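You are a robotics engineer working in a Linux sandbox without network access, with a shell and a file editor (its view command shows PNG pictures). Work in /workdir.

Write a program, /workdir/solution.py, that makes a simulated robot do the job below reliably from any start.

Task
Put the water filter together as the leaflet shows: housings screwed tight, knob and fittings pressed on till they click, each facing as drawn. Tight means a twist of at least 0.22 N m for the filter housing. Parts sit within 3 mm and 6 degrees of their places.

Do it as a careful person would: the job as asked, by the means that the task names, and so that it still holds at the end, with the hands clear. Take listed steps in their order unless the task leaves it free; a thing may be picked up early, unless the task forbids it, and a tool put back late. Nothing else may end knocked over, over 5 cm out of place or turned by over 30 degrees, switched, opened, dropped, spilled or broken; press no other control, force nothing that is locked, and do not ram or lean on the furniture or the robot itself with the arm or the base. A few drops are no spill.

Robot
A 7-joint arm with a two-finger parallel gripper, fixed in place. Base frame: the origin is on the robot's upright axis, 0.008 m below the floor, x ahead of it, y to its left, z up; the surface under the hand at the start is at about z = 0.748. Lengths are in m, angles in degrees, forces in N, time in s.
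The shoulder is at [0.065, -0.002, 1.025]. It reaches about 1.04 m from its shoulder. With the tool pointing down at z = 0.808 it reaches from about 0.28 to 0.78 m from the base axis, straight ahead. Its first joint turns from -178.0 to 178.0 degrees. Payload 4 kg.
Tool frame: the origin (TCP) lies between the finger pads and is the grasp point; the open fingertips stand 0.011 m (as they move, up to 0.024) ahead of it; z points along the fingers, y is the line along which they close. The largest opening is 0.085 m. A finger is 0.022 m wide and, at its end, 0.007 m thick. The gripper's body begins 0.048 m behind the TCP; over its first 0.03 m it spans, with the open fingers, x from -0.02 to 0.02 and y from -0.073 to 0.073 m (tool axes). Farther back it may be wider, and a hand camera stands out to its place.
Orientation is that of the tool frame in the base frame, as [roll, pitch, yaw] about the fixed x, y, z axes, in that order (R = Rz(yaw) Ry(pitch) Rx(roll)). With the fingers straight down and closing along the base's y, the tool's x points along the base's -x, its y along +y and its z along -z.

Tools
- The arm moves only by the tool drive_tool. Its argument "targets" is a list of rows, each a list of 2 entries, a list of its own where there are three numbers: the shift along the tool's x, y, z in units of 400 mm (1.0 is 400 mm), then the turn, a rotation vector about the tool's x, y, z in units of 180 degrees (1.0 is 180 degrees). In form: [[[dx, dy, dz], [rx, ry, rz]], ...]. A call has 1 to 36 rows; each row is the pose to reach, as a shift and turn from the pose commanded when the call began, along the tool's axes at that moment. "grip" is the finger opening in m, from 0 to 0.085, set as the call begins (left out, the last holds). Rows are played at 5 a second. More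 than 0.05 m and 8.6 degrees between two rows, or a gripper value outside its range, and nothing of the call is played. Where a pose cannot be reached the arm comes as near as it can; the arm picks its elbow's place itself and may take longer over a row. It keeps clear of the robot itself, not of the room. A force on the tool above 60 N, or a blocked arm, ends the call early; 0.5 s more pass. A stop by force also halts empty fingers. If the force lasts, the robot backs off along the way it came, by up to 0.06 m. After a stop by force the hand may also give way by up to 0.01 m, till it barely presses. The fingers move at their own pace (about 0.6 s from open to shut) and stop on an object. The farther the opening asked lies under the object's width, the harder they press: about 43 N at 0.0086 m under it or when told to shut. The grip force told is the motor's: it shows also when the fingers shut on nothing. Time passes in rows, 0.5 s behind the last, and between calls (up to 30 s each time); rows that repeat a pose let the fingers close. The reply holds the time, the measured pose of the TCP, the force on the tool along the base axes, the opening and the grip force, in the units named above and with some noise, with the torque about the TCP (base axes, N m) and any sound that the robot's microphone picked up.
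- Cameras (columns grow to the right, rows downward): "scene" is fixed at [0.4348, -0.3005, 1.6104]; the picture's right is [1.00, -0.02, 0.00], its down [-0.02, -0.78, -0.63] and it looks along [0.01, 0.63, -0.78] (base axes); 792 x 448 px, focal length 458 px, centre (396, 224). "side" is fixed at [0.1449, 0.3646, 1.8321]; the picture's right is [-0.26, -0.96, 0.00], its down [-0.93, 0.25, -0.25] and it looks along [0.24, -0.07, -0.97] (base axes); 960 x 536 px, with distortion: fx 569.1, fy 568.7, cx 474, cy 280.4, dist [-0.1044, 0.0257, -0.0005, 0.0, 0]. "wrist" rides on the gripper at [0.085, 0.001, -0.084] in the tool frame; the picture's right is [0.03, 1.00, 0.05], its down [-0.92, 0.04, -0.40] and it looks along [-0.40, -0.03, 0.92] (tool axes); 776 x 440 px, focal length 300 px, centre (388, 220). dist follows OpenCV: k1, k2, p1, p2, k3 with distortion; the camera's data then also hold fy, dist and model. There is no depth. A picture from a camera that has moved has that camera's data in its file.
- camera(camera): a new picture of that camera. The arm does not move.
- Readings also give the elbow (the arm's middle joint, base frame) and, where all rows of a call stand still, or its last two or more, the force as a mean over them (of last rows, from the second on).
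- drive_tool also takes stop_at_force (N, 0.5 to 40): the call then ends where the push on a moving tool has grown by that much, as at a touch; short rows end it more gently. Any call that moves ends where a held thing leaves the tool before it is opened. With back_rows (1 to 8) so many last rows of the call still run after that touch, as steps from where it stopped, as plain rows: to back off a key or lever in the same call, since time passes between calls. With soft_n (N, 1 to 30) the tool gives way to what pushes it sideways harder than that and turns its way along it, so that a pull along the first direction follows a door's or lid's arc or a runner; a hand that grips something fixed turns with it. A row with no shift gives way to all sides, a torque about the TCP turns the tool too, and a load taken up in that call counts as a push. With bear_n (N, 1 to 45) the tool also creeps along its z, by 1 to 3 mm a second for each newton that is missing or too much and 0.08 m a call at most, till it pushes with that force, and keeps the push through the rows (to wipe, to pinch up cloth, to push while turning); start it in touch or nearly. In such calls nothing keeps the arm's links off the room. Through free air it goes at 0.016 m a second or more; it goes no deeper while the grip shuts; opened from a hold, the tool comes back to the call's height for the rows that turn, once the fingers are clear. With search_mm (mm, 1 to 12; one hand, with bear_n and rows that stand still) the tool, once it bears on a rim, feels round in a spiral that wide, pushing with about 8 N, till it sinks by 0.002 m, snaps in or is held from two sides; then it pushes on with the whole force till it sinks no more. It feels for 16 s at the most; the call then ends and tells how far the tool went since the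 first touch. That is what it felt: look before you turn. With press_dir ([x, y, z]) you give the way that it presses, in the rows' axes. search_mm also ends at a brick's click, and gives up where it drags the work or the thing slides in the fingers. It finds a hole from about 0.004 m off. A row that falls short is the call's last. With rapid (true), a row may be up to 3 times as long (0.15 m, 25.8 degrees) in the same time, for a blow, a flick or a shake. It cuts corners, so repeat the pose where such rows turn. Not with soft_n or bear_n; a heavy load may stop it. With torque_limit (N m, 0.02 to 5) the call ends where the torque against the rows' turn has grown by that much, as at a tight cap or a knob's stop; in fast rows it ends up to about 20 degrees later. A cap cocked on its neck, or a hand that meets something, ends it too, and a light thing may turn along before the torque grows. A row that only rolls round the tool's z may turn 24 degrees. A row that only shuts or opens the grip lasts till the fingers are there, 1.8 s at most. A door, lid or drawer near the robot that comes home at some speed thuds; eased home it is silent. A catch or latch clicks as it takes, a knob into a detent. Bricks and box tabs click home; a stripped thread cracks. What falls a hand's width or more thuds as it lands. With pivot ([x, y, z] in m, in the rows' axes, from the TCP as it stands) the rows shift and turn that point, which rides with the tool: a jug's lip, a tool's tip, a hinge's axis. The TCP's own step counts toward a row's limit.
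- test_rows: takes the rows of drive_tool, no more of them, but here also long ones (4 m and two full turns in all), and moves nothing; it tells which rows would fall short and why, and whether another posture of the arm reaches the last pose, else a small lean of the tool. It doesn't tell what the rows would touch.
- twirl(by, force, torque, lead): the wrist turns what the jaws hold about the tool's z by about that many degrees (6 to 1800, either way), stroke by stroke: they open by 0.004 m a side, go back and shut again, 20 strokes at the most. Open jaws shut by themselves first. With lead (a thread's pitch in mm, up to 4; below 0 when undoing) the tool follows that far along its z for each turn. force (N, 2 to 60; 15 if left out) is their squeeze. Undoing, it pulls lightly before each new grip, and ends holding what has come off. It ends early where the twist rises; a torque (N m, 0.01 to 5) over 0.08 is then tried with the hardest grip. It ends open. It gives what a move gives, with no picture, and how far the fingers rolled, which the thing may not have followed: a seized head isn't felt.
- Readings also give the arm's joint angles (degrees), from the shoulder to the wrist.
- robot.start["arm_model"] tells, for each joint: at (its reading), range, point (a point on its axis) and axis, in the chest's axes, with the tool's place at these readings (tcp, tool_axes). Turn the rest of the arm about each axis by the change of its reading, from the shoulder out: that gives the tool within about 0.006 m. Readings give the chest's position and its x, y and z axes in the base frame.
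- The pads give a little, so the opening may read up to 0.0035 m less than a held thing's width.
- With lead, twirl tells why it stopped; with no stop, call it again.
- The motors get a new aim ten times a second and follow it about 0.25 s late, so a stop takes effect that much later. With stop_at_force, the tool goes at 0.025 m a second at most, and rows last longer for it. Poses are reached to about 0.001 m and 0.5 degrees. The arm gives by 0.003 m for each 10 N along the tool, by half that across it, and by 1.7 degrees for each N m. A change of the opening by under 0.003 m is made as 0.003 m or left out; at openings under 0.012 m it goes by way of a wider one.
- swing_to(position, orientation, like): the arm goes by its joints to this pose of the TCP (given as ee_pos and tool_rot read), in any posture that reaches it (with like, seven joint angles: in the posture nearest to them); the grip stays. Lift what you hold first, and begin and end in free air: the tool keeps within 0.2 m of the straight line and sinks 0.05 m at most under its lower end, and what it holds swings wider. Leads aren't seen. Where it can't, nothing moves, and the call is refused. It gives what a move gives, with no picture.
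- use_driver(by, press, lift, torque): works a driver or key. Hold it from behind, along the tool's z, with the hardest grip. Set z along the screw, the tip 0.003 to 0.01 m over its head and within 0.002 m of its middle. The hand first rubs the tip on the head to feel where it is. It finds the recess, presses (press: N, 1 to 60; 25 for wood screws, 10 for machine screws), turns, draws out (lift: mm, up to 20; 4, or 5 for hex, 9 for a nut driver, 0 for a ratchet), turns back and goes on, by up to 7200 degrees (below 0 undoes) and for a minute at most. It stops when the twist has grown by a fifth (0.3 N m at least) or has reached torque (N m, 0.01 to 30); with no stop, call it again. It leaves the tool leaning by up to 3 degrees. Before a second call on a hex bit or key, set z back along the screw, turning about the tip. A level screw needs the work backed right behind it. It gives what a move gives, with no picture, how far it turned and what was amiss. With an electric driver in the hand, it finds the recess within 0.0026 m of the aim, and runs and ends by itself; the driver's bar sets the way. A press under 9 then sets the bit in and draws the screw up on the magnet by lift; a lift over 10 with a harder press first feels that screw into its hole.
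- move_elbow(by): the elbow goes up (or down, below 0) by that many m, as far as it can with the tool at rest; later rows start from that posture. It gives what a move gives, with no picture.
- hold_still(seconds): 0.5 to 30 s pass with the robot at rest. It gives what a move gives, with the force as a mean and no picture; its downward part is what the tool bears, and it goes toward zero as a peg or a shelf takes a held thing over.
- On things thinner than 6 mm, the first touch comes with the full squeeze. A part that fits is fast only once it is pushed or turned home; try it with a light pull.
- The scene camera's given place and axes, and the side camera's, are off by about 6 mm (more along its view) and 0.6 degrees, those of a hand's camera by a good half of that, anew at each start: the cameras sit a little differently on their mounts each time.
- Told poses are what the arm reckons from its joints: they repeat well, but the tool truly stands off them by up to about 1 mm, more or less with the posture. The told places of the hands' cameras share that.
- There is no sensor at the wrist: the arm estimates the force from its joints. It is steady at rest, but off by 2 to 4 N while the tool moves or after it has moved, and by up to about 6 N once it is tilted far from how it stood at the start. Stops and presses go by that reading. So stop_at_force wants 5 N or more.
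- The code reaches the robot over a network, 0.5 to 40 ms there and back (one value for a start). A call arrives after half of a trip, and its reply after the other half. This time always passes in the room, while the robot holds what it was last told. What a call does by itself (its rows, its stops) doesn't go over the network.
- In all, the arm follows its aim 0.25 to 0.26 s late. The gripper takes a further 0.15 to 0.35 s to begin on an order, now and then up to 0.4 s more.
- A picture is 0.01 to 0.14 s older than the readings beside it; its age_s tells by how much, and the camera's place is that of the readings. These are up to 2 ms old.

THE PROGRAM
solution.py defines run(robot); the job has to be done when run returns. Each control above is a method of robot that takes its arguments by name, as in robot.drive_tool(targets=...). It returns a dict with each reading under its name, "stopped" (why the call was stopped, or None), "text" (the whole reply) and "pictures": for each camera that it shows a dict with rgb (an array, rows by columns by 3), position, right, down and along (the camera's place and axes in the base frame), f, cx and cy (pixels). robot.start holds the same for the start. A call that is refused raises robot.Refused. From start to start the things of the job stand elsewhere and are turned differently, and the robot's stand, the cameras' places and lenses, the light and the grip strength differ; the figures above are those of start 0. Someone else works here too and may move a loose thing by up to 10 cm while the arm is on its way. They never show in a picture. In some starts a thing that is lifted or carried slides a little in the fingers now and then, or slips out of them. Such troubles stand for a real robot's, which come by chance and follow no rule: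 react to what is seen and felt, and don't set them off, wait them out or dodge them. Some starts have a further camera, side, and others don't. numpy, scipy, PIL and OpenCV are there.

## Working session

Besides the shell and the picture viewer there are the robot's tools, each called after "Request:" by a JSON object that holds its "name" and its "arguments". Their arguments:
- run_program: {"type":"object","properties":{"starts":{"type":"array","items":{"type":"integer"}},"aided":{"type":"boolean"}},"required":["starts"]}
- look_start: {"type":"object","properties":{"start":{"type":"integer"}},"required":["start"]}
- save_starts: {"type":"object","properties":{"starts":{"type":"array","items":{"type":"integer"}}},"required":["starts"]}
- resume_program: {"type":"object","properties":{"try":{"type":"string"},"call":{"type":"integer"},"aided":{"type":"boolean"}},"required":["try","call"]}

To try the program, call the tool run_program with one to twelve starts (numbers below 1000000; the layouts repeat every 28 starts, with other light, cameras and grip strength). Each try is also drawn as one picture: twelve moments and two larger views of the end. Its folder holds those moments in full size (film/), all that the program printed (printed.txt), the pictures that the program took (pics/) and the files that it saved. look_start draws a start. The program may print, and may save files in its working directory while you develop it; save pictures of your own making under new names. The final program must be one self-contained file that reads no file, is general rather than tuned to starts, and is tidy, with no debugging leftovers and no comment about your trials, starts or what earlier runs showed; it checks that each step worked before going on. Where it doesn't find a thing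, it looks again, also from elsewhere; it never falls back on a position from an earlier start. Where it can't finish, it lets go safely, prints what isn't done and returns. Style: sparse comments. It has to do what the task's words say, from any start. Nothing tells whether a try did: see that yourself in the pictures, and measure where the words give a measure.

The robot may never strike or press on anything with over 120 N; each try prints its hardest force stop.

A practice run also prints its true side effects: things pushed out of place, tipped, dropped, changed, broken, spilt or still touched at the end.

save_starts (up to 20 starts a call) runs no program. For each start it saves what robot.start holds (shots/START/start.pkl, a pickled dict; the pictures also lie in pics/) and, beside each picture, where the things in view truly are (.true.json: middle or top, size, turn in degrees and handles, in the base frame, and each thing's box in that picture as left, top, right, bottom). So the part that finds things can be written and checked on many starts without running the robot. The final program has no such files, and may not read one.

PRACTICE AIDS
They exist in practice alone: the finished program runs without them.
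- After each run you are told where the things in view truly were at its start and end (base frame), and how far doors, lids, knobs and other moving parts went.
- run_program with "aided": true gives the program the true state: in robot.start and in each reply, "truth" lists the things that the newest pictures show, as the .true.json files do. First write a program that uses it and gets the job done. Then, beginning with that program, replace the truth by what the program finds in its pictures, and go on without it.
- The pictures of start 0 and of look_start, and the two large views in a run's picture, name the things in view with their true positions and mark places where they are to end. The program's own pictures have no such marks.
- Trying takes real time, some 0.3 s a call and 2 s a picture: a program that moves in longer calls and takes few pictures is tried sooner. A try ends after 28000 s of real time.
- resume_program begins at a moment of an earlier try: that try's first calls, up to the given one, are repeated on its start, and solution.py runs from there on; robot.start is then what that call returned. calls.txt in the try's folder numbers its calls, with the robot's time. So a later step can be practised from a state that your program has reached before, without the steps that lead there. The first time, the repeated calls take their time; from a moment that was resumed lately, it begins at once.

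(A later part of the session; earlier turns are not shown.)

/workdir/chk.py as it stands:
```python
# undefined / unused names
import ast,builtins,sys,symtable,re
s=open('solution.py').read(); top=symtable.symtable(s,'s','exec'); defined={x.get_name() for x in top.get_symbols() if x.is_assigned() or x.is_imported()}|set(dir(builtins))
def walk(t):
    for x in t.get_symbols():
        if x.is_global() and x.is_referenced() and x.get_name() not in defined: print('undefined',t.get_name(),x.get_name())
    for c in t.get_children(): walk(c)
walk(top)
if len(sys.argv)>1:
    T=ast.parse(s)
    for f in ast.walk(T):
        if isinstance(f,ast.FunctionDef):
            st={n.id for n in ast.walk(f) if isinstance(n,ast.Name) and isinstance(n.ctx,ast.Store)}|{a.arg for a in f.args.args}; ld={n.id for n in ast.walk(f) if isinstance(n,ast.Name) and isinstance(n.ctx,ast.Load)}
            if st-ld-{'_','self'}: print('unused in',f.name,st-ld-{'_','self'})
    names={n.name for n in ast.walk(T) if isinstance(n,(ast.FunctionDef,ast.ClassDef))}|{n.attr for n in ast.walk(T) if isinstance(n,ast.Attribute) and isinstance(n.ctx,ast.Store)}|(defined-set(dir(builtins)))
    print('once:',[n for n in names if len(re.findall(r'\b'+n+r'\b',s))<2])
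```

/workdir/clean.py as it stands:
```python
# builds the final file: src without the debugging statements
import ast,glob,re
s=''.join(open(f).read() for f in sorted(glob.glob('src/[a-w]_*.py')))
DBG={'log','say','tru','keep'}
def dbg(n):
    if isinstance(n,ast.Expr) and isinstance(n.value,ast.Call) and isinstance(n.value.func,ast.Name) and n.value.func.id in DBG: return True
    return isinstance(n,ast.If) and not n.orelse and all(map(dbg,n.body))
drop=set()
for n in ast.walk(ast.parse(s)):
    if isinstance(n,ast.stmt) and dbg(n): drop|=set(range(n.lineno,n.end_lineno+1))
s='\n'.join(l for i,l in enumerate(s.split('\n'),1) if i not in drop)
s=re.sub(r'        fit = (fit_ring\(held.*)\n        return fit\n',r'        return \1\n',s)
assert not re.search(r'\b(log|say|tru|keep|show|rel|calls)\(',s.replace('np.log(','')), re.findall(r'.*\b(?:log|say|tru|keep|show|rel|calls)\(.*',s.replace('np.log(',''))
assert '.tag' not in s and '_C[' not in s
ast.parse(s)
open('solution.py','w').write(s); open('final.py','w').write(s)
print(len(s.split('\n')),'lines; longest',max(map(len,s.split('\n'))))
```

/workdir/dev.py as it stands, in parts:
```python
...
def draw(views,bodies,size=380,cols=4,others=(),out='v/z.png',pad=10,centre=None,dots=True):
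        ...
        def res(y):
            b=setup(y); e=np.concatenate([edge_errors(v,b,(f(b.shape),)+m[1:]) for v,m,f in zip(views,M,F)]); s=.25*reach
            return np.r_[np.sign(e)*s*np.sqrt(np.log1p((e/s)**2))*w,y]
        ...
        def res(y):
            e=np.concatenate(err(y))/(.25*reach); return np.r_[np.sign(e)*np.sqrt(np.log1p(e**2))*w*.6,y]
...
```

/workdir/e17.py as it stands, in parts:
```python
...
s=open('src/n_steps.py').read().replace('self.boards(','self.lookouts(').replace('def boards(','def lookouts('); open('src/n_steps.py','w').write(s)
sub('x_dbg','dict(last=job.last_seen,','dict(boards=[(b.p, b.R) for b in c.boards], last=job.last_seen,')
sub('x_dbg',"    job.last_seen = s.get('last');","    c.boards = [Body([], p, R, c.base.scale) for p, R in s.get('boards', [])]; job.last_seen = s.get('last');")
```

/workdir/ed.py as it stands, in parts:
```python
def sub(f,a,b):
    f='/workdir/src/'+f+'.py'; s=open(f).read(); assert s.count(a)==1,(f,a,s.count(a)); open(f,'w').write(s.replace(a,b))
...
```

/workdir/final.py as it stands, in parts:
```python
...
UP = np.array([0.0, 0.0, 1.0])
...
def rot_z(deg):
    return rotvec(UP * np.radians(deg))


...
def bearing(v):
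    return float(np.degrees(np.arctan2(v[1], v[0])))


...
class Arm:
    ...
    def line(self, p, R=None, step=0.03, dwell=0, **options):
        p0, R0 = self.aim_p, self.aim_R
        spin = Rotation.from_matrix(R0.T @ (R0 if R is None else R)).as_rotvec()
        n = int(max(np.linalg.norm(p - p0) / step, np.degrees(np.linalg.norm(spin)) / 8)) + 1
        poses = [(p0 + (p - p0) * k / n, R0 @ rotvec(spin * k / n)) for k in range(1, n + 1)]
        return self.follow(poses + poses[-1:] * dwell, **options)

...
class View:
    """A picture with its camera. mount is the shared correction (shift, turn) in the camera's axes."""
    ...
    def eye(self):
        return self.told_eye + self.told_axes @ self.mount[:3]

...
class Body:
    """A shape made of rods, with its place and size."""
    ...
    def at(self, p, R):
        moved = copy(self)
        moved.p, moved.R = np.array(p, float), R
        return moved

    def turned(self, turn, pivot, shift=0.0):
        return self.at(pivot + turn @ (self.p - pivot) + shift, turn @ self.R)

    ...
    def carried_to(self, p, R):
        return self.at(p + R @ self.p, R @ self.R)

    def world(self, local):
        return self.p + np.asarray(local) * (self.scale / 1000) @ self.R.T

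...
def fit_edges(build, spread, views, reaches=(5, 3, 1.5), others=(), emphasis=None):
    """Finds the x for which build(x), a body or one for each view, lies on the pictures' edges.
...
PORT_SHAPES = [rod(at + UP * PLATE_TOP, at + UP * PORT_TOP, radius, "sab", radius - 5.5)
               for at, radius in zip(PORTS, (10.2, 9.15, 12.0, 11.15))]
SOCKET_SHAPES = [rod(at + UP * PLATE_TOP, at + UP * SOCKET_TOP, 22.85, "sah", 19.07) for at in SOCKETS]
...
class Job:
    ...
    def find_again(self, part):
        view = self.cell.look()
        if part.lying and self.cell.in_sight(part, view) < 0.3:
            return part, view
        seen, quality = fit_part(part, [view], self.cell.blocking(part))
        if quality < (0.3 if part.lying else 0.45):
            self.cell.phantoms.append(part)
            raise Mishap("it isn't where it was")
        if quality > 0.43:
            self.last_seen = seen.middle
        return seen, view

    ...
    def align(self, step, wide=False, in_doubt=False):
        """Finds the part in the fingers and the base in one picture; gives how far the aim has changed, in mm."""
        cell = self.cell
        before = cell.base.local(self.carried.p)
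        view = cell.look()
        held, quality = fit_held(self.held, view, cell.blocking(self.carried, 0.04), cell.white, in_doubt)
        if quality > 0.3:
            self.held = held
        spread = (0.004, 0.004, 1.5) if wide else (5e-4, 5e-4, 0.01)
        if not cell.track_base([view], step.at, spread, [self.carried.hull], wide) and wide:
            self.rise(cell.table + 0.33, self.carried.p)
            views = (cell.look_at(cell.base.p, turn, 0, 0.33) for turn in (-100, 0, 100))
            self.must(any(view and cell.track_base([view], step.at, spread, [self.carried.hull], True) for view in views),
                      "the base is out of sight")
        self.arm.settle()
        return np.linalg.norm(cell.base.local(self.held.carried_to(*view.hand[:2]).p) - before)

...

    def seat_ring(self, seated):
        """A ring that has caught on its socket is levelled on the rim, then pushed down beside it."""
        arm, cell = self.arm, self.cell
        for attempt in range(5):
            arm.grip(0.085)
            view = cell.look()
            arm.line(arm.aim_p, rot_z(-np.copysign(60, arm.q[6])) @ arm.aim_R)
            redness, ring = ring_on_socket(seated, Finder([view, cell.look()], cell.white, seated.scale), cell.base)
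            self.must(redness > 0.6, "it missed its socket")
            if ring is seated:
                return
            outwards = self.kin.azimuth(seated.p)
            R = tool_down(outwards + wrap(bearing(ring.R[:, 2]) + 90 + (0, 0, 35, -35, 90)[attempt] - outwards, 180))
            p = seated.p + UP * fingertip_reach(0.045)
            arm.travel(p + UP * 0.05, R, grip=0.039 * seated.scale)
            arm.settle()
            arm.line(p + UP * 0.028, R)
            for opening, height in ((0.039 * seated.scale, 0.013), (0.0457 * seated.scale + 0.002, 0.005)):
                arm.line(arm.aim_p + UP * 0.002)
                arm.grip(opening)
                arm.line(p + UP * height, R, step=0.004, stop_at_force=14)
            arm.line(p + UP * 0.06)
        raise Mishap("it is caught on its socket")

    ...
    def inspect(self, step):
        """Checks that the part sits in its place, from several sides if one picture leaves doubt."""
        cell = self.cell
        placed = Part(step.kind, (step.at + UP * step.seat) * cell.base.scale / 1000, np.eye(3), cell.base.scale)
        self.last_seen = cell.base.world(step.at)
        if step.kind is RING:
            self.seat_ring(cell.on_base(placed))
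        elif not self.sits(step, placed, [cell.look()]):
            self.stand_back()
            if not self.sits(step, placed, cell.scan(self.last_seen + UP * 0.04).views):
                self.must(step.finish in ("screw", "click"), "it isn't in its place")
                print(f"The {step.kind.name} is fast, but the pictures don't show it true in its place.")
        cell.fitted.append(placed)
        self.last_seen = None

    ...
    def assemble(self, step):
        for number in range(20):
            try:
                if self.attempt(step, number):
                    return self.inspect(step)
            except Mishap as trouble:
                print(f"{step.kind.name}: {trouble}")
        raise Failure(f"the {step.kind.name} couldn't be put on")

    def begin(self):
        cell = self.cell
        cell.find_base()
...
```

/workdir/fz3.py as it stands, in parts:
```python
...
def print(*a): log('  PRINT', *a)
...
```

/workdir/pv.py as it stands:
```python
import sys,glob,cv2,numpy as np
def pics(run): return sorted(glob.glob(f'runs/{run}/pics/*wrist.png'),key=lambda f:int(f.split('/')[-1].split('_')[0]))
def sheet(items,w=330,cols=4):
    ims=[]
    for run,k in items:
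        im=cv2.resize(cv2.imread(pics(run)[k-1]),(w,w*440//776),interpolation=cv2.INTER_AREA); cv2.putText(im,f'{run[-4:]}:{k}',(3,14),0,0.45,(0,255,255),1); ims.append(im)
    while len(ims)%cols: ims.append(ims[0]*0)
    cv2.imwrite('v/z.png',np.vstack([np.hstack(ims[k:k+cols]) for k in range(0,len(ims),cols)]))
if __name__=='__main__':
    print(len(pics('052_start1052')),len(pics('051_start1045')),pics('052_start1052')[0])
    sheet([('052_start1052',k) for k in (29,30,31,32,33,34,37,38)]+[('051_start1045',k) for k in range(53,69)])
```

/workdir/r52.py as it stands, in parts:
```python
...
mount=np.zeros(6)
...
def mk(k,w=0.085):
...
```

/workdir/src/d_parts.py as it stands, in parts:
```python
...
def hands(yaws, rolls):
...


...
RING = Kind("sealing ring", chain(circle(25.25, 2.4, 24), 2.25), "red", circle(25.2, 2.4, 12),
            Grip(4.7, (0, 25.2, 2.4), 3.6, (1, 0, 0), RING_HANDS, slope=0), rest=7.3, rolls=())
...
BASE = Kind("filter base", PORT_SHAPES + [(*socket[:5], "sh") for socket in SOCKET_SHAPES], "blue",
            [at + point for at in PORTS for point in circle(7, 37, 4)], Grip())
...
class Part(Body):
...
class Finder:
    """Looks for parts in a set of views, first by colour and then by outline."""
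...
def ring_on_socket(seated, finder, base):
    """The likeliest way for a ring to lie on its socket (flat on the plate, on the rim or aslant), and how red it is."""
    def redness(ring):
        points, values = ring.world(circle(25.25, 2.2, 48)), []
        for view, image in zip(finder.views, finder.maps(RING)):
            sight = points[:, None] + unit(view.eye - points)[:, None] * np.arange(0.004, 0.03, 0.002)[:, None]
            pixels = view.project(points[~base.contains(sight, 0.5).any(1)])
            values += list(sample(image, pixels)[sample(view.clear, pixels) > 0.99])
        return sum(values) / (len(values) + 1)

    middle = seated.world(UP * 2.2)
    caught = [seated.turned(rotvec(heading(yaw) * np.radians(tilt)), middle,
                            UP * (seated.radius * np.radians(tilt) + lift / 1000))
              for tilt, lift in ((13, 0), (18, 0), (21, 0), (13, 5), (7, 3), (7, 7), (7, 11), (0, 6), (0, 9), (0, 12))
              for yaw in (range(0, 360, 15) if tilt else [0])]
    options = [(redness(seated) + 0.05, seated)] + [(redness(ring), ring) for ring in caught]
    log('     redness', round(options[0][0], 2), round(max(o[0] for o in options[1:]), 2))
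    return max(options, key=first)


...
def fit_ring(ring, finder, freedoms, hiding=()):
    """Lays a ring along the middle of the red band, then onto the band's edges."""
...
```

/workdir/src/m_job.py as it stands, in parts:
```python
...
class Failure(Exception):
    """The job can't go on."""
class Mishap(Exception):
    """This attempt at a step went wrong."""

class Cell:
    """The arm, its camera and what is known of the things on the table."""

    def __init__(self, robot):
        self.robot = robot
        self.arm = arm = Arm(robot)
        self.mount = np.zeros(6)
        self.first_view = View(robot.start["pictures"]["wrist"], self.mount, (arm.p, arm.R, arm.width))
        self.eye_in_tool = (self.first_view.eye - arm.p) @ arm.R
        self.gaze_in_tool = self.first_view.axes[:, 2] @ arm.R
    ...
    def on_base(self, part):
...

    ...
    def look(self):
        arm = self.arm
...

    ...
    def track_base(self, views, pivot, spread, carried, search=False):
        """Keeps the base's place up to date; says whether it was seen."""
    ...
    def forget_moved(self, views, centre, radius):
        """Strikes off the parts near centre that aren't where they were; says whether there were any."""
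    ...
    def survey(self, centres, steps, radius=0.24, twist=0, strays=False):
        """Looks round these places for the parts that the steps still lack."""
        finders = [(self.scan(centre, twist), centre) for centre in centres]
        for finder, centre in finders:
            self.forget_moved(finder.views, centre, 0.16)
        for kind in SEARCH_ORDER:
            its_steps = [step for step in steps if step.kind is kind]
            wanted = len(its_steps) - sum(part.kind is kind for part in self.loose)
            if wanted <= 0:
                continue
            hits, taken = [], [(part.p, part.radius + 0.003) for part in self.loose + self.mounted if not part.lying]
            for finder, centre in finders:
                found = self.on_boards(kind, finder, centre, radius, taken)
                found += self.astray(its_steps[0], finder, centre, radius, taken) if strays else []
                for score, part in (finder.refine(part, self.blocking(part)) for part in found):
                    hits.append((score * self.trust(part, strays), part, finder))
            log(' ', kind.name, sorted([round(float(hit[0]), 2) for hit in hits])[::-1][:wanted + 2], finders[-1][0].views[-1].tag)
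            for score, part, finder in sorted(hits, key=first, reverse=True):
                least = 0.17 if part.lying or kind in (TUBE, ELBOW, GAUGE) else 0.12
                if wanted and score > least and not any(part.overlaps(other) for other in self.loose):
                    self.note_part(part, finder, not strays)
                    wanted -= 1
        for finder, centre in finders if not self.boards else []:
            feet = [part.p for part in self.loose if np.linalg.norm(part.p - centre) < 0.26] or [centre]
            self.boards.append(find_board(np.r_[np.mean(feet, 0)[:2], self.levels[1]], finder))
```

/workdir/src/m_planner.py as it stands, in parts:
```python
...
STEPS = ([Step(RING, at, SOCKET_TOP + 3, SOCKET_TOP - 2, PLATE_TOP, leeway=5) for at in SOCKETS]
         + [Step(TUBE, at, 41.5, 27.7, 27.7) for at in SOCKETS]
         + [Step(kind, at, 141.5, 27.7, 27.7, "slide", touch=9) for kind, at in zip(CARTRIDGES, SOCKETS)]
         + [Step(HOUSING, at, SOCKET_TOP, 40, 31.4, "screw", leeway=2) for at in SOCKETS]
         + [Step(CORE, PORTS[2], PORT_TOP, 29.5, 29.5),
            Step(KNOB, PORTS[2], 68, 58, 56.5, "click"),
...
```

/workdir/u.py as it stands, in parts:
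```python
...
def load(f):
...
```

View /workdir/v/z.png

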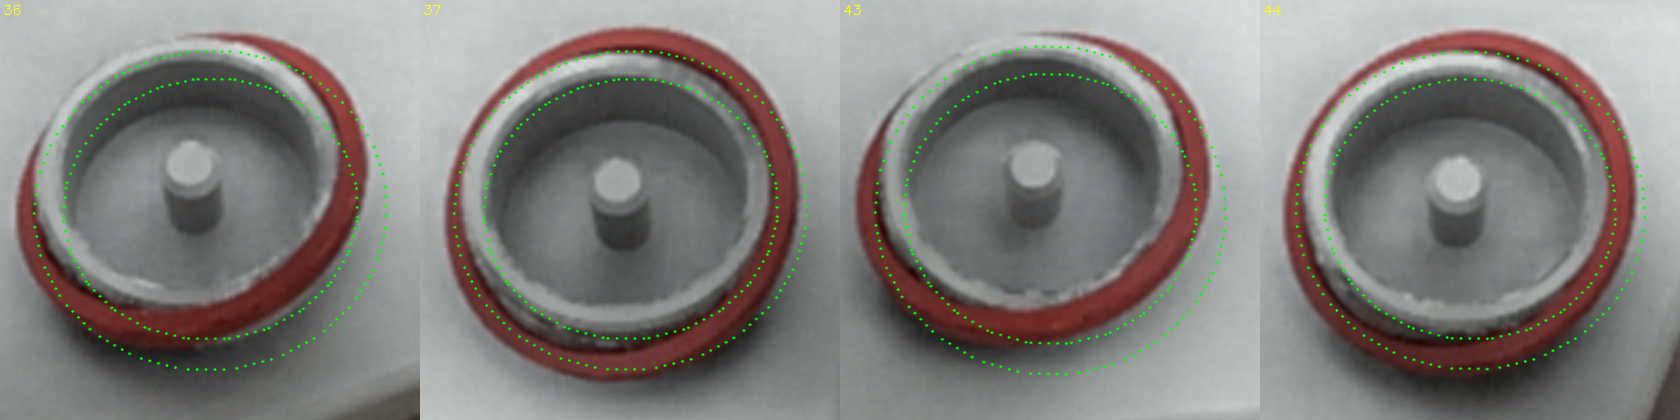

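```bash
cd /workdir && cat > r52b.py <<'E'
exec(open('r52.py').read().split("vs=[mk")[0])
p,R,sc,white,m=pickle.load(open('r52.pkl','rb')); mount[:]=m
base=Body(PORT_SHAPES+SOCKET_SHAPES,p,R,sc)
print(SOCKET_SHAPES[:2], STEPS[2])
VV=[];BB=[]
for ks in ((28,29),(34,35),(36,37),(43,44)):
    st=STEPS[2 if ks[0]>30 else 1]; views=[mk(k) for k in ks]
    B=Part(BASE,p,R,sc)
    seen,q=fit_edges(lambda x: B.turned(rot_z(x[2]),B.world(st.at),[x[0],x[1],0]),(0.002,0.002,1.0),views,(5,3,2,1.5),[])
    print(ks,'base moved',((seen.world(st.at)-B.world(st.at))*1000).round(1),round(bearing(seen.R[:,0])-bearing(R[:,0]),2),round(q,2))
    b2=base.at(seen.p,seen.R)
    seated=Part(RING,(st.at+UP*st.seat)*sc/1000,np.eye(3),sc).carried_to(b2.p,b2.R)
    F=Finder(views,white,sc)
    r,ring=ring_on_socket(seated,F,b2)
    print('  listed',round(r,2),ring is seated,((ring.p-seated.p)*1000).round(1),np.degrees(np.arccos(ring.R[2,2])),bearing(ring.R[:,2]))
    rr,qq=fit_ring(ring,F,np.diag([0.004,0.004,0.015,0.4,0.4,0])[:5],[b2])
    print('  free',round(qq,2),((rr.p-seated.p)*1000).round(1),np.degrees(np.arccos(rr.R[2,2])),bearing(rr.R[:,2]))
    if ks[0]>30: VV+=views; BB+=[[rr],[rr]]
draw(VV,BB,size=300,cols=6)
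E
python r52b.py; sed -n 126,150p runs/052_start1052/calls.txt | tr '\n' ';'
```

```text
[(array([-82.,  29.,  28.]), array([-82. ,  29. ,  41.6]), 22.85, 22.85, 19.07, 'sah'), (array([ 0., 29., 28.]), array([ 0. , 29. , 41.6]), 22.85, 22.85, 19.07, 'sah')] Step(kind=Kind(name='sealing ring', shape=[(array([25.25,  0.  ,  2.4 ]), array([24.38962711,  6.53518089,  2.4       ]), 2.25, 2.25, 0.0, 's'), (array([24.38962711,  6.53518089,  2.4       ]), array([21.86714145, 12.625     ,  2.4       ]), 2.25, 2.25, 0.0, 's'), (array([21.86714145, 12.625     ,  2.4       ]), array([17.85444622, 17.85444622,  2.4       ]), 2.25, 2.25, 0.0, 's'), (array([17.85444622, 17.85444622,  2.4       ]), array([12.625     , 21.86714145,  2.4       ]), 2.25, 2.25, 0.0, 's'), (array([12.625     , 21.86714145,  2.4       ]), array([ 6.53518089, 24.38962711,  2.4       ]), 2.25, 2.25, 0.0, 's'), (array([ 6.53518089, 24.38962711,  2.4       ]), array([ 0.  , 25.25,  2.4 ]), 2.25, 2.25, 0.0, 's'), (array([ 0.  , 25.25,  2.4 ]), array([-6.53518089, 24.38962711,  2.4       ]), 2.25, 2.25, 0.0, 's'), (array([-6.53518089, 24.38962711,  2.4       ]), array([-12.625     ,  21.86714145,   2.4       ]), 2.25, 2.25, 0.0, 's'), (array([-12.625     ,  21.86714145,   2.4       ]), array([-17.85444622,  17.85444622,   2.4       ]), 2.25, 2.25, 0.0, 's'), (array([-17.85444622,  17.85444622,   2.4       ]), array([-21.86714145,  12.625     ,   2.4       ]), 2.25, 2.25, 0.0, 's'), (array([-21.86714145,  12.625     ,   2.4       ]), array([-24.38962711,   6.53518089,   2.4       ]), 2.25, 2.25, 0.0, 's'), (array([-24.38962711,   6.53518089,   2.4       ]), array([-25.25,   0.  ,   2.4 ]), 2.25, 2.25, 0.0, 's'), (array([-25.25,   0.  ,   2.4 ]), array([-24.38962711,  -6.53518089,   2.4       ]), 2.25, 2.25, 0.0, 's'),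 (array([-24.38962711,  -6.53518089,   2.4       ]), array([-21.86714145, -12.625     ,   2.4       ]), 2.25, 2.25, 0.0, 's'), (array([-21.86714145, -12.625     ,   2.4       ]), array([-17.85444622, -17.85444622,   2.4       ]), 2.25, 2.25, 0.0, 's'), (array([-17.85444622, -17.85444622,   2.4       ]), array([-12.625     , -21.86714145,   2.4       ]), 2.25, 2.25, 0.0, 's'), (array([-12.625     , -21.86714145,   2.4       ]), array([ -6.53518089, -24.38962711,   2.4       ]), 2.25, 2.25, 0.0, 's'), (array([ -6.53518089, -24.38962711,   2.4       ]), array([ -0.  , -25.25,   2.4 ]), 2.25, 2.25, 0.0, 's'), (array([ -0.  , -25.25,   2.4 ]), array([  6.53518089, -24.38962711,   2.4       ]), 2.25, 2.25, 0.0, 's'), (array([  6.53518089, -24.38962711,   2.4       ]), array([ 12.625     , -21.86714145,   2.4       ]), 2.25, 2.25, 0.0, 's'), (array([ 12.625     , -21.86714145,   2.4       ]), array([ 17.85444622, -17.85444622,   2.4       ]), 2.25, 2.25, 0.0, 's'), (array([ 17.85444622, -17.85444622,   2.4       ]), array([ 21.86714145, -12.625     ,   2.4       ]), 2.25, 2.25, 0.0, 's'), (array([ 21.86714145, -12.625     ,   2.4       ]), array([24.38962711, -6.53518089,  2.4       ]), 2.25, 2.25, 0.0, 's'), (array([24.38962711, -6.53518089,  2.4       ]), array([25.25, -0.  ,  2.4 ]), 2.25, 2.25, 0.0, 's')], colour='red', swatch=[array([25.2,  0. ,  2.4]), array([21.82384018, 12.6       ,  2.4       ]), array([12.6       , 21.82384018,  2.4       ]), array([ 0. , 25.2,  2.4]), array([-12.6       ,  21.82384018,   2.4       ]), array([-21.82384018,  12.6       ,   2.4       ]), array([-25.2,   0. ,   2.4]), array([-21.82384018, -12.6       ,   2.4       ]), array([-12.6       , -21.82384018,   2.4       ]), array([ -0. , -25.2,   2.4]), array([ 12.6       , -21.82384018,   2.4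       ]), array([ 21.82384018, -12.6       ,   2.4       ]), array([25.2, -0. ,  2.4])], grip=Grip(width=4.7, point=(0, 25.2, 2.4), depth=3.6, axis=(1, 0, 0), hands=((0, -10), (180, 10), (0, 0), (180, 0), (0, -16), (180, 16), (0, -22), (180, 22)), slope=0, room=10.0, play=0.45), is_round=True, rest=7.3, rolls=(), fallen_grips=(), pinches=(), fallen_shape=(), collar=0.0), at=array([82., 29.,  0.]), mouth=44.6, release=39.6, seat=28.0, finish='set', lean=0.0, leeway=5, touch=5.0, tilt=0.0)
(28, 29) base moved [1.3 1.  0. ] 0.2 0.52
  listed 1.02 True [0. 0. 0.] 0.0 0.0
  free 0.81 [0.1 0.8 0.6] 3.1813609627588937 -136.58092341753485
(34, 35) base moved [ 1.2 -0.4  0. ] 0.05 0.47
  listed 0.96 False [0.4 0.4 6.4] 12.999999999999996 -135.0
  free 0.89 [ 1.1 -0.1  3.9] 14.12797120096579 -117.09935666656013
(36, 37) base moved [ 1.1 -2.7  0. ] -0.69 0.6
  listed 0.95 False [0.4 0.4 6.4] 12.999999999999996 -135.0
  free 0.61 [-0.4  0.3  6.9] 16.428971406289968 -110.52102341672925
(43, 44) base moved [ 0.9 -3.2  0. ] -0.64 0.67
  listed 0.96 False [0.3 0.4 6.4] 12.999999999999996 -120.00000000000001
  free 0.67 [-0.8  0.2  6. ] 16.308338585460298 -106.70172123051698
126 225.7 s drive_tool;127 228.6 s swing_to;128 229.7 s drive_tool;129 229.7 s camera;130 232.9 s drive_tool;131 232.9 s camera;132 234.4 s swing_to;133 237.3 s drive_tool;134 237.3 s camera;135 239.0 s swing_to;136 241.3 s drive_tool;137 241.4 s camera;138 247.2 s drive_tool;139 247.3 s camera;140 248.0 s drive_tool;141 248.1 s camera;142 250.2 s drive_tool;143 250.2 s camera;144 252.0 s drive_tool;145 252.8 s drive_tool;146 255.3 s swing_to;147 256.9 s drive_tool;148 256.9 s camera;149 260.1 s drive_tool;150 260.1 s camera;
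```

View /workdir/v/z.png

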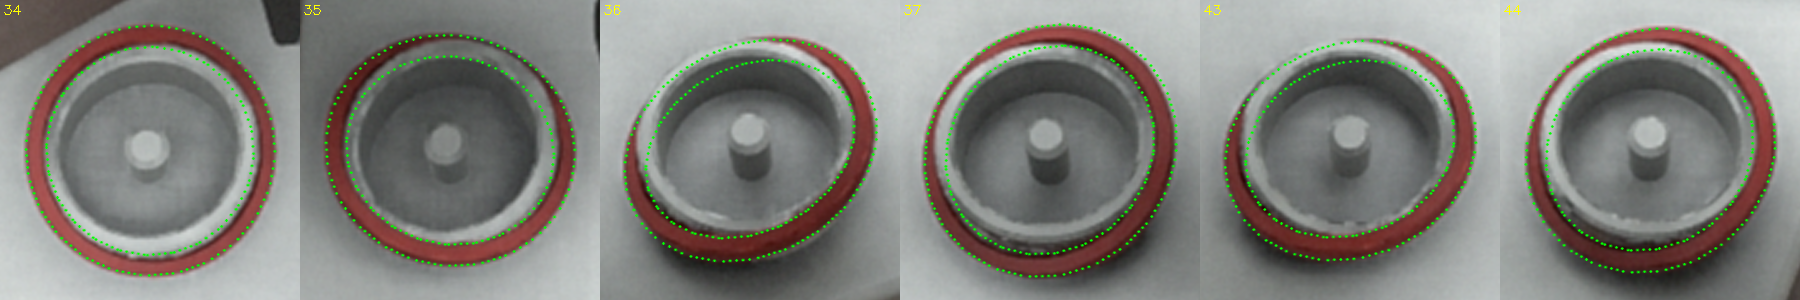

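```bash
cd /workdir && cat > r52c.py <<'E'
exec(open('r52.py').read().split("vs=[mk")[0])
p,R,sc,white,m=pickle.load(open('r52.pkl','rb')); mount[:]=m
print((m*1000).round(1))
B=Part(BASE,p,R,sc); st=STEPS[2]
for k in (2,3,4,5,6,7,18,19,20,21,24,25,26,27,28,29,32,33,34,35,36,37,38,39,42,43,44,50,51):
    seen,q=fit_edges(lambda x: B.turned(rot_z(x[2]),B.world(st.at),[x[0],x[1],0]),(0.002,0.002,1.0),[mk(k)],(5,3,2,1.5),[])
    print(k,((seen.world(st.at)-B.world(st.at))*1000).round(1)[:2],round(bearing(seen.R[:,0])-bearing(R[:,0]),2),round(q,2),end=' | ')
E
python r52c.py; echo; grep -n "def fit_edges" -A32 src/b_vision.py; ls -d runs/04[5-9]* | tr '\n' ' '; grep -h "ring push\|redness" runs/04[0-8]*/log.txt | cut -c1-110 | grep -B1 -A2 push | head -60
```

```text
[-0.6 -0.9  3.4 -3.6  8.3  6.6]
2 [-0.1  0.1] -0.02 0.91 | 3 [-0.1 -0.1] -0.09 0.95 | 4 [-0.1  0.1] 0.06 0.84 | 5 [ 0. -0.] 0.02 0.8 | 6 [-0.1  0.1] 0.0 0.86 | 7 [ 0.2 -0.1] -0.02 0.85 | 18 [0.3 1.6] 0.07 0.88 | 19 [0.7 0.6] 0.01 0.4 | 20 [0.3 1.5] 0.14 0.56 | 21 [-0.1  1.5] 0.2 0.6 | 24 [1.7 0.8] 0.12 0.9 | 25 [1.8 1. ] 0.26 0.37 | 26 [1.8 0.9] 0.31 0.34 | 27 [ 0.2 -0.6] -0.35 0.33 | 28 [1.5 1.3] 0.22 0.52 | 29 [1.7 0.7] 0.11 0.54 | 32 [ 1.2 -0.5] -0.03 0.85 | 33 [1.3 0. ] 0.25 0.45 | 34 [ 1.  -1.3] -0.1 0.69 | 35 [1.8 0.2] -0.05 0.53 | 36 [ 0.9 -2.2] -0.5 0.6 | 37 [ 1.2 -3.2] -0.88 0.71 | 38 [-0.2 -2.9] -0.64 0.91 | 39 [ 0.2 -2.8] -0.65 0.9 | 42 [ 0.9 -3. ] -0.55 0.63 | 43 [ 0.9 -3. ] -0.54 0.67 | 44 [ 0.9 -3.3] -0.76 0.73 | 50 [ 0.6 -3.1] -0.49 0.61 | 51 [ 0.9 -3.2] -0.79 0.68 | 
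236:def fit_edges(build, spread, views, reaches=(5, 3, 1.5), others=(), emphasis=None):
237-    """Finds the x for which build(x), a body or one for each view, lies on the pictures' edges.
238-
239-    Gives that and the share of its outline that has an edge under it."""
240-    spread = np.asarray(spread, float)
241-    x = np.zeros(len(spread))
242-
243-    def bodies(y):
244-        built = build(y * spread)
245-        return built if isinstance(built, list) else [built] * len(views)
246-
247-    def errors(y):
248-        return np.concatenate([edge_errors(*each) for each in zip(views, bodies(y), matches)])
249-
250-    def residuals(y):
251-        error = errors(y) / (0.25 * reach)
252-        return np.r_[np.sign(error) * np.sqrt(np.log1p(error ** 2)) * weights * 0.6, y]
253-
254-    for reach in reaches:
255-        matches = [match_edges(view, body, reach, others) for view, body in zip(views, bodies(x))]
256-        weights = np.concatenate([m[3] * k for m, k in zip(matches, emphasis or [1] * len(views))])
257-        x = least_squares(residuals, x, method="lm", xtol=1e-5, ftol=1e-5, max_nfev=25 * (len(x) + 1)).x
258-    hits = (np.abs(errors(x)) < 0.8) & (weights > 0.2)
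259-    return build(x * spread), (hits.mean() if len(hits) > 15 else 0.0)
runs/045_start1019 runs/046_start1022 runs/046_start1023 runs/046_start1024 runs/046_start1025 runs/046_start1026 runs/046_start1027 runs/047_start1028 runs/047_start1029 runs/047_start1030 runs/047_start1031 runs/047_start1032 runs/047_start1033 runs/048_start1025 runs/049_start1034 runs/049_start1035 runs/049_start1036 runs/049_start1037      redness 0.89 0.96
   ring push 16.6 e 0.5 -0.0 3.6 F -3.0 -0.6 7.8 w 38.7 0.3
   ring push 4.9 e 0.4 -0.5 -0.1 F -2.4 -0.7 1.8 w 48.1 0.1
     redness 0.96 0.72
     redness 0.96 0.67
     redness 0.77 0.93
   ring push 16.6 e 0.5 0.4 3.6 F -2.6 -1.2 5.2 w 40.8 0.8
   ring push 5.1 e -0.1 -0.2 0.1 F -0.5 0.9 1.2 w 49.6 0.0
     redness 0.84 0.62
     redness 0.9 0.6
     redness 0.71 0.94
   ring push 18.8 e 1.7 0.8 5.8 F 0.5 2.3 10.8 w 39.6 1.7
   ring push 14.6 e 0.0 0.0 0.0 F -1.6 2.4 3.0 w 48.0 0.6 stopped in row 3: touch
     redness 0.45 0.94
   ring push 18.9 e 0.9 1.6 5.9 F -1.1 2.8 10.6 w 39.1 1.6
   ring push 5.6 e 0.7 0.2 0.6 F 0.2 2.7 2.9 w 47.5 0.0
     redness 0.96 0.64
     redness 0.92 0.93
   ring push 15.9 e 0.1 -0.0 2.9 F 1.0 0.2 6.1 w 39.1 0.6
   ring push 4.7 e 0.0 0.1 -0.3 F -0.9 2.9 0.9 w 47.3 0.0
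     redness 0.9 0.52
     redness 0.89 0.91
   ring push 16.0 e 0.3 0.4 3.0 F -3.8 1.6 7.7 w 39.1 0.9
   ring push 4.4 e 0.6 -0.1 -0.6 F -0.1 3.3 2.8 w 48.0 0.3
     redness 0.9 0.64
     redness 0.93 0.91
--
     redness 0.86 0.97
   ring push 15.8 e -0.5 0.1 2.8 F -1.7 -0.2 2.4 w 38.8 0.2
   ring push 5.3 e -0.7 -0.3 0.3 F 0.2 0.2 -1.2 w 47.6 0.1
     redness 0.94 0.74
     redness 0.97 0.75
--
     redness 0.53 0.96
   ring push 16.8 e 0.2 0.4 3.8 F 0.1 -2.4 5.8 w 42.0 0.9
   ring push 4.7 e -0.8 -0.3 -0.3 F 0.7 -0.1 0.0 w 50.8 0.0
     redness 0.99 0.76
     redness 0.99 0.7
--
     redness 0.79 0.96
   ring push 21.9 e 0.0 0.0 0.0 F -0.6 0.2 2.7 w 40.9 1.1 stopped in row 5: touch
   ring push 18.6 e 0.0 0.0 0.0 F -0.1 0.4 0.3 w 50.2 0.0 stopped in row 5: touch
     redness 0.89 0.66
     redness 0.94 0.72
--
     redness 0.76 0.95
   ring push 18.6 e 0.9 1.4 5.6 F -1.0 0.7 7.9 w 42.5 1.1
   ring push 13.7 e 1.2 0.2 8.7 F -1.3 -2.8 14.1 w 52.6 4.2
     redness 0.59 0.96
   ring push 17.0 e 0.5 0.6 4.0 F -1.1 -2.3 7.9 w 42.5 0.5
   ring push 5.5 e 0.6 0.3 0.5 F 0.0 -0.5 1.0 w 51.1 0.0
     redness 0.99 0.73
     redness 0.98 0.74
--
     redness 0.59 0.96
   ring push 16.2 e 0.5 0.7 3.2 F -1.5 -1.1 8.6 w 38.4 0.1
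   ring push 5.3 e 0.4 0.6 0.3 F -1.2 -1.0 0.8 w 47.3 0.1
     redness 0.95 0.74
     redness 0.94 0.64
--
```

```bash
cd /workdir && nproc && sed -n 60,100p dev.py && cat > rtest.py <<'E'
from dev import *
import re,pv,os
from multiprocessing import Pool
OUT=[]
def log(*a): OUT.append(a)
def one(d):
    run=d.split('/')[1]; L=open(d+'/log.txt').read().split('\n'); res=[]
    H=[]
    with open(d+'/hands.pkl','rb') as f:
        while True:
            try: H.append(pickle.load(f))
            except EOFError: break
    P=pv.pics(run)
    if len(P)!=len(H)+1: return [(run,'len',len(P),len(H))]
    S=sorted(glob.glob(d+'/state*.pkl'))
    if not S: return []
    white=pickle.load(open(S[0],'rb'))['white']
    for a,b in zip(L,L[1:]):
        m=re.match(r' +ring (\d+) ',a)
        if not(m and 'truth' in b): continue
        k=int(m[1]); views=[View(u.load(P[j]),H[j-1][1],H[j-1][0]) for j in (k,k+1)]
        p,R,sc=H[k-1][2]; x=float(b.split('[')[1].split()[0]); st=min(STEPS[:3],key=lambda s:abs(s.at[0]-x))
        B=Part(BASE,p,R,sc)
        seen,q=fit_edges(lambda x: B.turned(rot_z(x[2]),B.world(st.at),[x[0],x[1],0]),(0.002,0.002,1.0),views,(5,3,2,1.5),[])
        r=[]
        for pp,RR in ((p,R),(seen.p,seen.R)):
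            seated=Part(RING,(st.at+UP*st.seat)*sc/1000,np.eye(3),sc).carried_to(pp,RR)
            ring_on_socket(seated,Finder(views,white,sc),Body(PORT_SHAPES+SOCKET_SHAPES,pp,RR,sc)); r+=list(OUT[-1][1:])
        res.append((run,k,int(b.split('tilt')[1].split()[0]),float(b.split('[')[2].split()[0]),q,np.linalg.norm(seen.world(st.at)-B.world(st.at))*1000,*r))
    return res
D=[d for d in sorted(glob.glob('runs/0[3-5]*')) if os.path.exists(d+'/hands.pkl') and os.path.exists(d+'/log.txt')]
with Pool(3) as pool: R=sum(pool.map(one,D),[])
pickle.dump(R,open('rtest.pkl','wb')); print(len(R),[r for r in R if r[1]=='len'][:5])
E
timeout 560 python rtest.py
```

```text
2
    b=setup(x)
    print('med',[np.median(np.abs(edge_errors(v,b,(f(b.shape),)+m[1:]))).round(2).item() for v,m,f in zip(views,M,F)])
    if per_view: print('shift',(x[len(names)+6:].reshape(-1,3)*per_view*1000).round(2).tolist())
    print({n:round(float(g[n]),2) for n in names},'mount',(mount[:3]*1000).round(2),np.degrees(mount[3:]).round(2))
    return b
def log(*a): pass
def rviews(run):
    d=sorted(glob.glob(f'/workdir/runs/{run}'))[0]; H=[]
    with open(d+'/hands.pkl','rb') as f:
        while 1:
            try: H.append(pickle.load(f))
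            except EOFError: break
    fs=sorted(glob.glob(d+'/pics/*wrist.png'),key=lambda f:int(f.split('/')[-1].split('_')[0]))[-len(H):]; mount=H[-1][1].copy()
    class Lazy(list):
        def __getitem__(s,k):
            if isinstance(k,slice): return [s[i] for i in range(*k.indices(len(H)+1)) if i]
            v=View(u.load(fs[k-1]),mount,H[k-1][0]); v.tag=k; return v
        def __len__(s): return len(H)+1
    return Lazy(),Body(PORT_SHAPES+SOCKET_SHAPES,*H[-1][2]),mount
TN={'white cartridge':'white se','black cartridge':'black ca','orange cartridge':'orange c'}
def terr(part,T):
    n=TN.get(part.kind.name,part.kind.name[:8]); c=[t for t in T if t['name'][:8]==n]
    if not c: return '(%.3f,%.3f,%d)'%(*part.p[:2],bearing(part.R[:,0]))
    p=part.world([-12.5,0,0]) if part.kind is ELBOW else part.p
    t=min(c,key=lambda t:np.linalg.norm((p-t['centre'])[:2]))
    return '%d'%(np.linalg.norm((p-t['centre'])[:2])*1000)+('/%d'%wrap(bearing(part.R[:,0])-t['yaw']) if part.kind.grip_yaws else '')
def rel(a, b):
    return '%.1f,%.1f,%.1f/%.1f,%.1f,%.1f' % (*((a.p - b.p) * 1000), *Rotation.from_matrix(a.R @ b.R.T).as_rotvec(degrees=True))
def kept(run):
    out=[]
    with open(glob.glob(f'/workdir/runs/{run}')[0]+'/keep.pkl','rb') as f:
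        while 1:
            try: out.append(pickle.load(f))
            except EOFError: return out
def shape_fit(shape,g,free,items,reaches=(4,3,2,1.5),spread=(1e-3,3e-4,2e-4,.005,.015,.005)):
    """items: (view, part, others); every item has its own small pose error"""
    names=list(free); sig=np.array([free[n] for n in names]); g0=dict(g); n=len(names); x=np.zeros(n+6*len(items))
    def setup(y):
        for k,s,d in zip(names,sig,y): g[k]=g0[k]+s*d
        out=[]
        for (v,p,o),d in zip(items,y[n:].reshape(-1,6)*spread):multiprocessing.pool.RemoteTraceback: 
"""
Traceback (most recent call last):
  File "/workdir/rtest.py", line 28, in one
    ring_on_socket(seated,Finder(views,white,sc),Body(PORT_SHAPES+SOCKET_SHAPES,pp,RR,sc)); r+=list(OUT[-1][1:])
                                                                                                    ~~~^^^^
IndexError: list index out of range
"""

The above exception was the direct cause of the following exception:

Traceback (most recent call last):
  File "/workdir/rtest.py", line 32, in <module>
    with Pool(3) as pool: R=sum(pool.map(one,D),[])
                                ~~~~~~~~^^^^^^^
IndexError: list index out of range
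```

```bash
cd /workdir && sed -i 's/^def log(\*a): OUT.append(a)/import dev; dev.log=lambda *a: OUT.append(a)/; s/Pool(3)/Pool(2)/' rtest.py && OMP_NUM_THREADS=1 timeout 570 python rtest.py && python - <<'E'
import pickle,numpy as np
R=[r for r in pickle.load(open('rtest.pkl','rb')) if r[1]!='len']
A=np.array([r[2:] for r in R]); seated=(A[:,0]<4)&(A[:,1]<29.5)
print(len(A),seated.sum(),'q',np.percentile(A[:,2],[0,5,25,50,95]).round(2),'moved',np.percentile(A[:,3],[50,90,99,100]).round(1))
for n,m in (('seated',seated),('not',~seated)):
    for t,c in (('old',4),('new',6)):
        print(n,t,'margin',np.percentile(A[m,c]-A[m,c+1],[0,2,10,50,90,98,100]).round(2),'best',np.percentile(A[m][:,c:c+2].max(1),[0,2,10,50]).round(2))
for r,s in zip(R,seated):
    if ((r[8]>r[9])!=s) or ((r[6]>r[7])!=s) or r[5]>2: print(r[0],r[1],*np.round(r[2:],2))
E
```

```text
72 [('034_start19', 'len', 22, 22), ('035_start19', 'len', 28, 28), ('036_start19', 'len', 61, 61), ('037_start17', 'len', 254, 254), ('038_start20', 'len', 167, 167)]
65 52 q [0.57 0.75 0.81 0.85 0.91] moved [0.3 0.5 1.6 1.8]
seated old margin [0.15 0.19 0.21 0.27 0.39 0.47 0.49] best [0.82 0.88 0.93 0.96]
seated new margin [0.17 0.19 0.21 0.27 0.4  0.45 0.47] best [0.88 0.9  0.94 0.97]
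not old margin [-0.47 -0.47 -0.44 -0.1   0.02  0.23  0.29] best [0.84 0.86 0.93 0.95]
not new margin [-0.47 -0.47 -0.44 -0.12  0.01  0.23  0.29] best [0.91 0.92 0.94 0.96]
050_start1039 43 180.0 28.0 0.57 0.38 0.93 0.64 0.91 0.62
050_start1041 47 14.0 26.5 0.81 0.69 0.98 0.96 0.97 0.95
```

```bash
cd /workdir && for d in runs/04[1-9]* runs/05*; do [ -f $d/printed.txt ] && { n=$(grep "isn't where it was\|can't be gripped" $d/printed.txt | cut -d: -f1 | sort | uniq -c | sort -rn | head -1); [ -n "$n" ] && echo "$d $n | $(tail -1 $d/printed.txt | cut -c1-45) | $(ls $d/pics/*wrist.png 2>/dev/null | wc -l)"; }; done; grep -n "phantoms" src/*.py
```

```text
runs/043_start1019      13 knob | Stopped: the knob couldn't be put on. Not don | 193
runs/051_start1042       1 knob | The water filter is put together. | 118
runs/051_start1045      15 black cartridge | black cartridge: it isn't where it was | 511
src/m_job.py:28:        self.phantoms = []  # parts that weren't there on a closer look
src/m_job.py:208:                       for other in self.phantoms)
src/n_steps.py:75:            self.cell.phantoms.append(part)
src/n_steps.py:442:                cell.phantoms.clear()
src/n_steps.py:462:                self.cell.phantoms += self.planner.candidates(step)
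```

```bash
cd /workdir && diff -rq src src_v40; python rp.py 049 | cut -c1-700 | grep -o "isn't where was\|; \|##" | tr -d '\n' | sed "s/isn't where was/W/g"; echo; python rp.py 050 | grep -o "isn't where was\|; \|##" | tr -d '\n' | sed "s/isn't where was/W/g"; echo; cat ed.py
```

```text
##; W; ; ; ; ; ##; ; ; ; W; ##; ; W; ; W; ; ; ; ##; WW; ; ; WW; 
##; ; ; WWWWWWWWWWWWWWW; W; ##W; ; ; ; ; ; ; ##; ; ; ; ##; ; ; ; ; ; W; W
def sub(f,a,b):
    f='/workdir/src/'+f+'.py'; s=open(f).read(); assert s.count(a)==1,(f,a,s.count(a)); open(f,'w').write(s.replace(a,b))
def between(f,a,z,b):
    f='/workdir/src/'+f+'.py'; s=open(f).read(); assert s.count(a)==1,(f,a,s.count(a)); i=s.index(a); j=s.index(z,i+1) if z else len(s); open(f,'w').write(s[:i]+b+s[j:])
```

```bash
cd /workdir && diff -rq src src_v40; python - <<'E'
from ed import *
sub('d_parts','redness(seated) + 0.05','redness(seated) - 0.03')
sub('m_job','''class Cell:
''','''class Absent(Mishap):
    """A part wasn't there on a closer look."""


class Cell:
''')
sub('m_job','''            self.forget_moved(finder.views, centre, 0.16)
''','''            if np.linalg.norm(centre - self.base.p) < 0.15:
                self.track_base(finder.views, np.zeros(3), (0.004, 0.004, 1.5), [])
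            self.forget_moved(finder.views, centre, 0.16)
''')
sub('n_steps','''raise Mishap("it isn't where it was")''','''raise Absent("it isn't where it was")''')
sub('n_steps','def seat_ring(self, seated):','def seat_ring(self, step, placed):')
sub('n_steps','''            view = cell.look()
            arm.line(arm.aim_p, rot_z(-np.copysign(60, arm.q[6])) @ arm.aim_R)
            redness, ring = ring_on_socket(seated, Finder([view, cell.look()], cell.white, seated.scale), cell.base)
            log('   ring', view.tag,''','''            views = [cell.look()]
            arm.line(arm.aim_p, rot_z(-np.copysign(60, arm.q[6])) @ arm.aim_R)
            views.append(cell.look())
            cell.track_base(views, step.at, (0.002, 0.002, 1.0), [])
            seated = cell.on_base(placed)
            redness, ring = ring_on_socket(seated, Finder(views, cell.white, seated.scale), cell.base)
            log('   ring', views[0].tag,''')
sub('n_steps','self.seat_ring(cell.on_base(placed))','self.seat_ring(step, placed)')
sub('n_steps','''        for number in range(20):
            try:''','''        vain_looks = 0
        for number in range(20):
            try:''')
sub('n_steps','''                print(f"{step.kind.name}: {trouble}")
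''','''                print(f"{step.kind.name}: {trouble}")
                vain_looks += isinstance(trouble, Absent)
            if vain_looks > 6:
                raise Failure(f"the {step.kind.name} wasn't found")
''')
E
python clean.py && python chk.py 1; cp -r src src_v41
```

```text
2045 lines; longest 130
unused in contains {'margin'}
once: []
```

```bash
cd /workdir && cmp solution.py final.py && grep -c "Absent" solution.py && diff -rq src src_v41; ls -d runs/05* | tail -3
```

```text
3
runs/052_start1050
runs/052_start1051
runs/052_start1052
```

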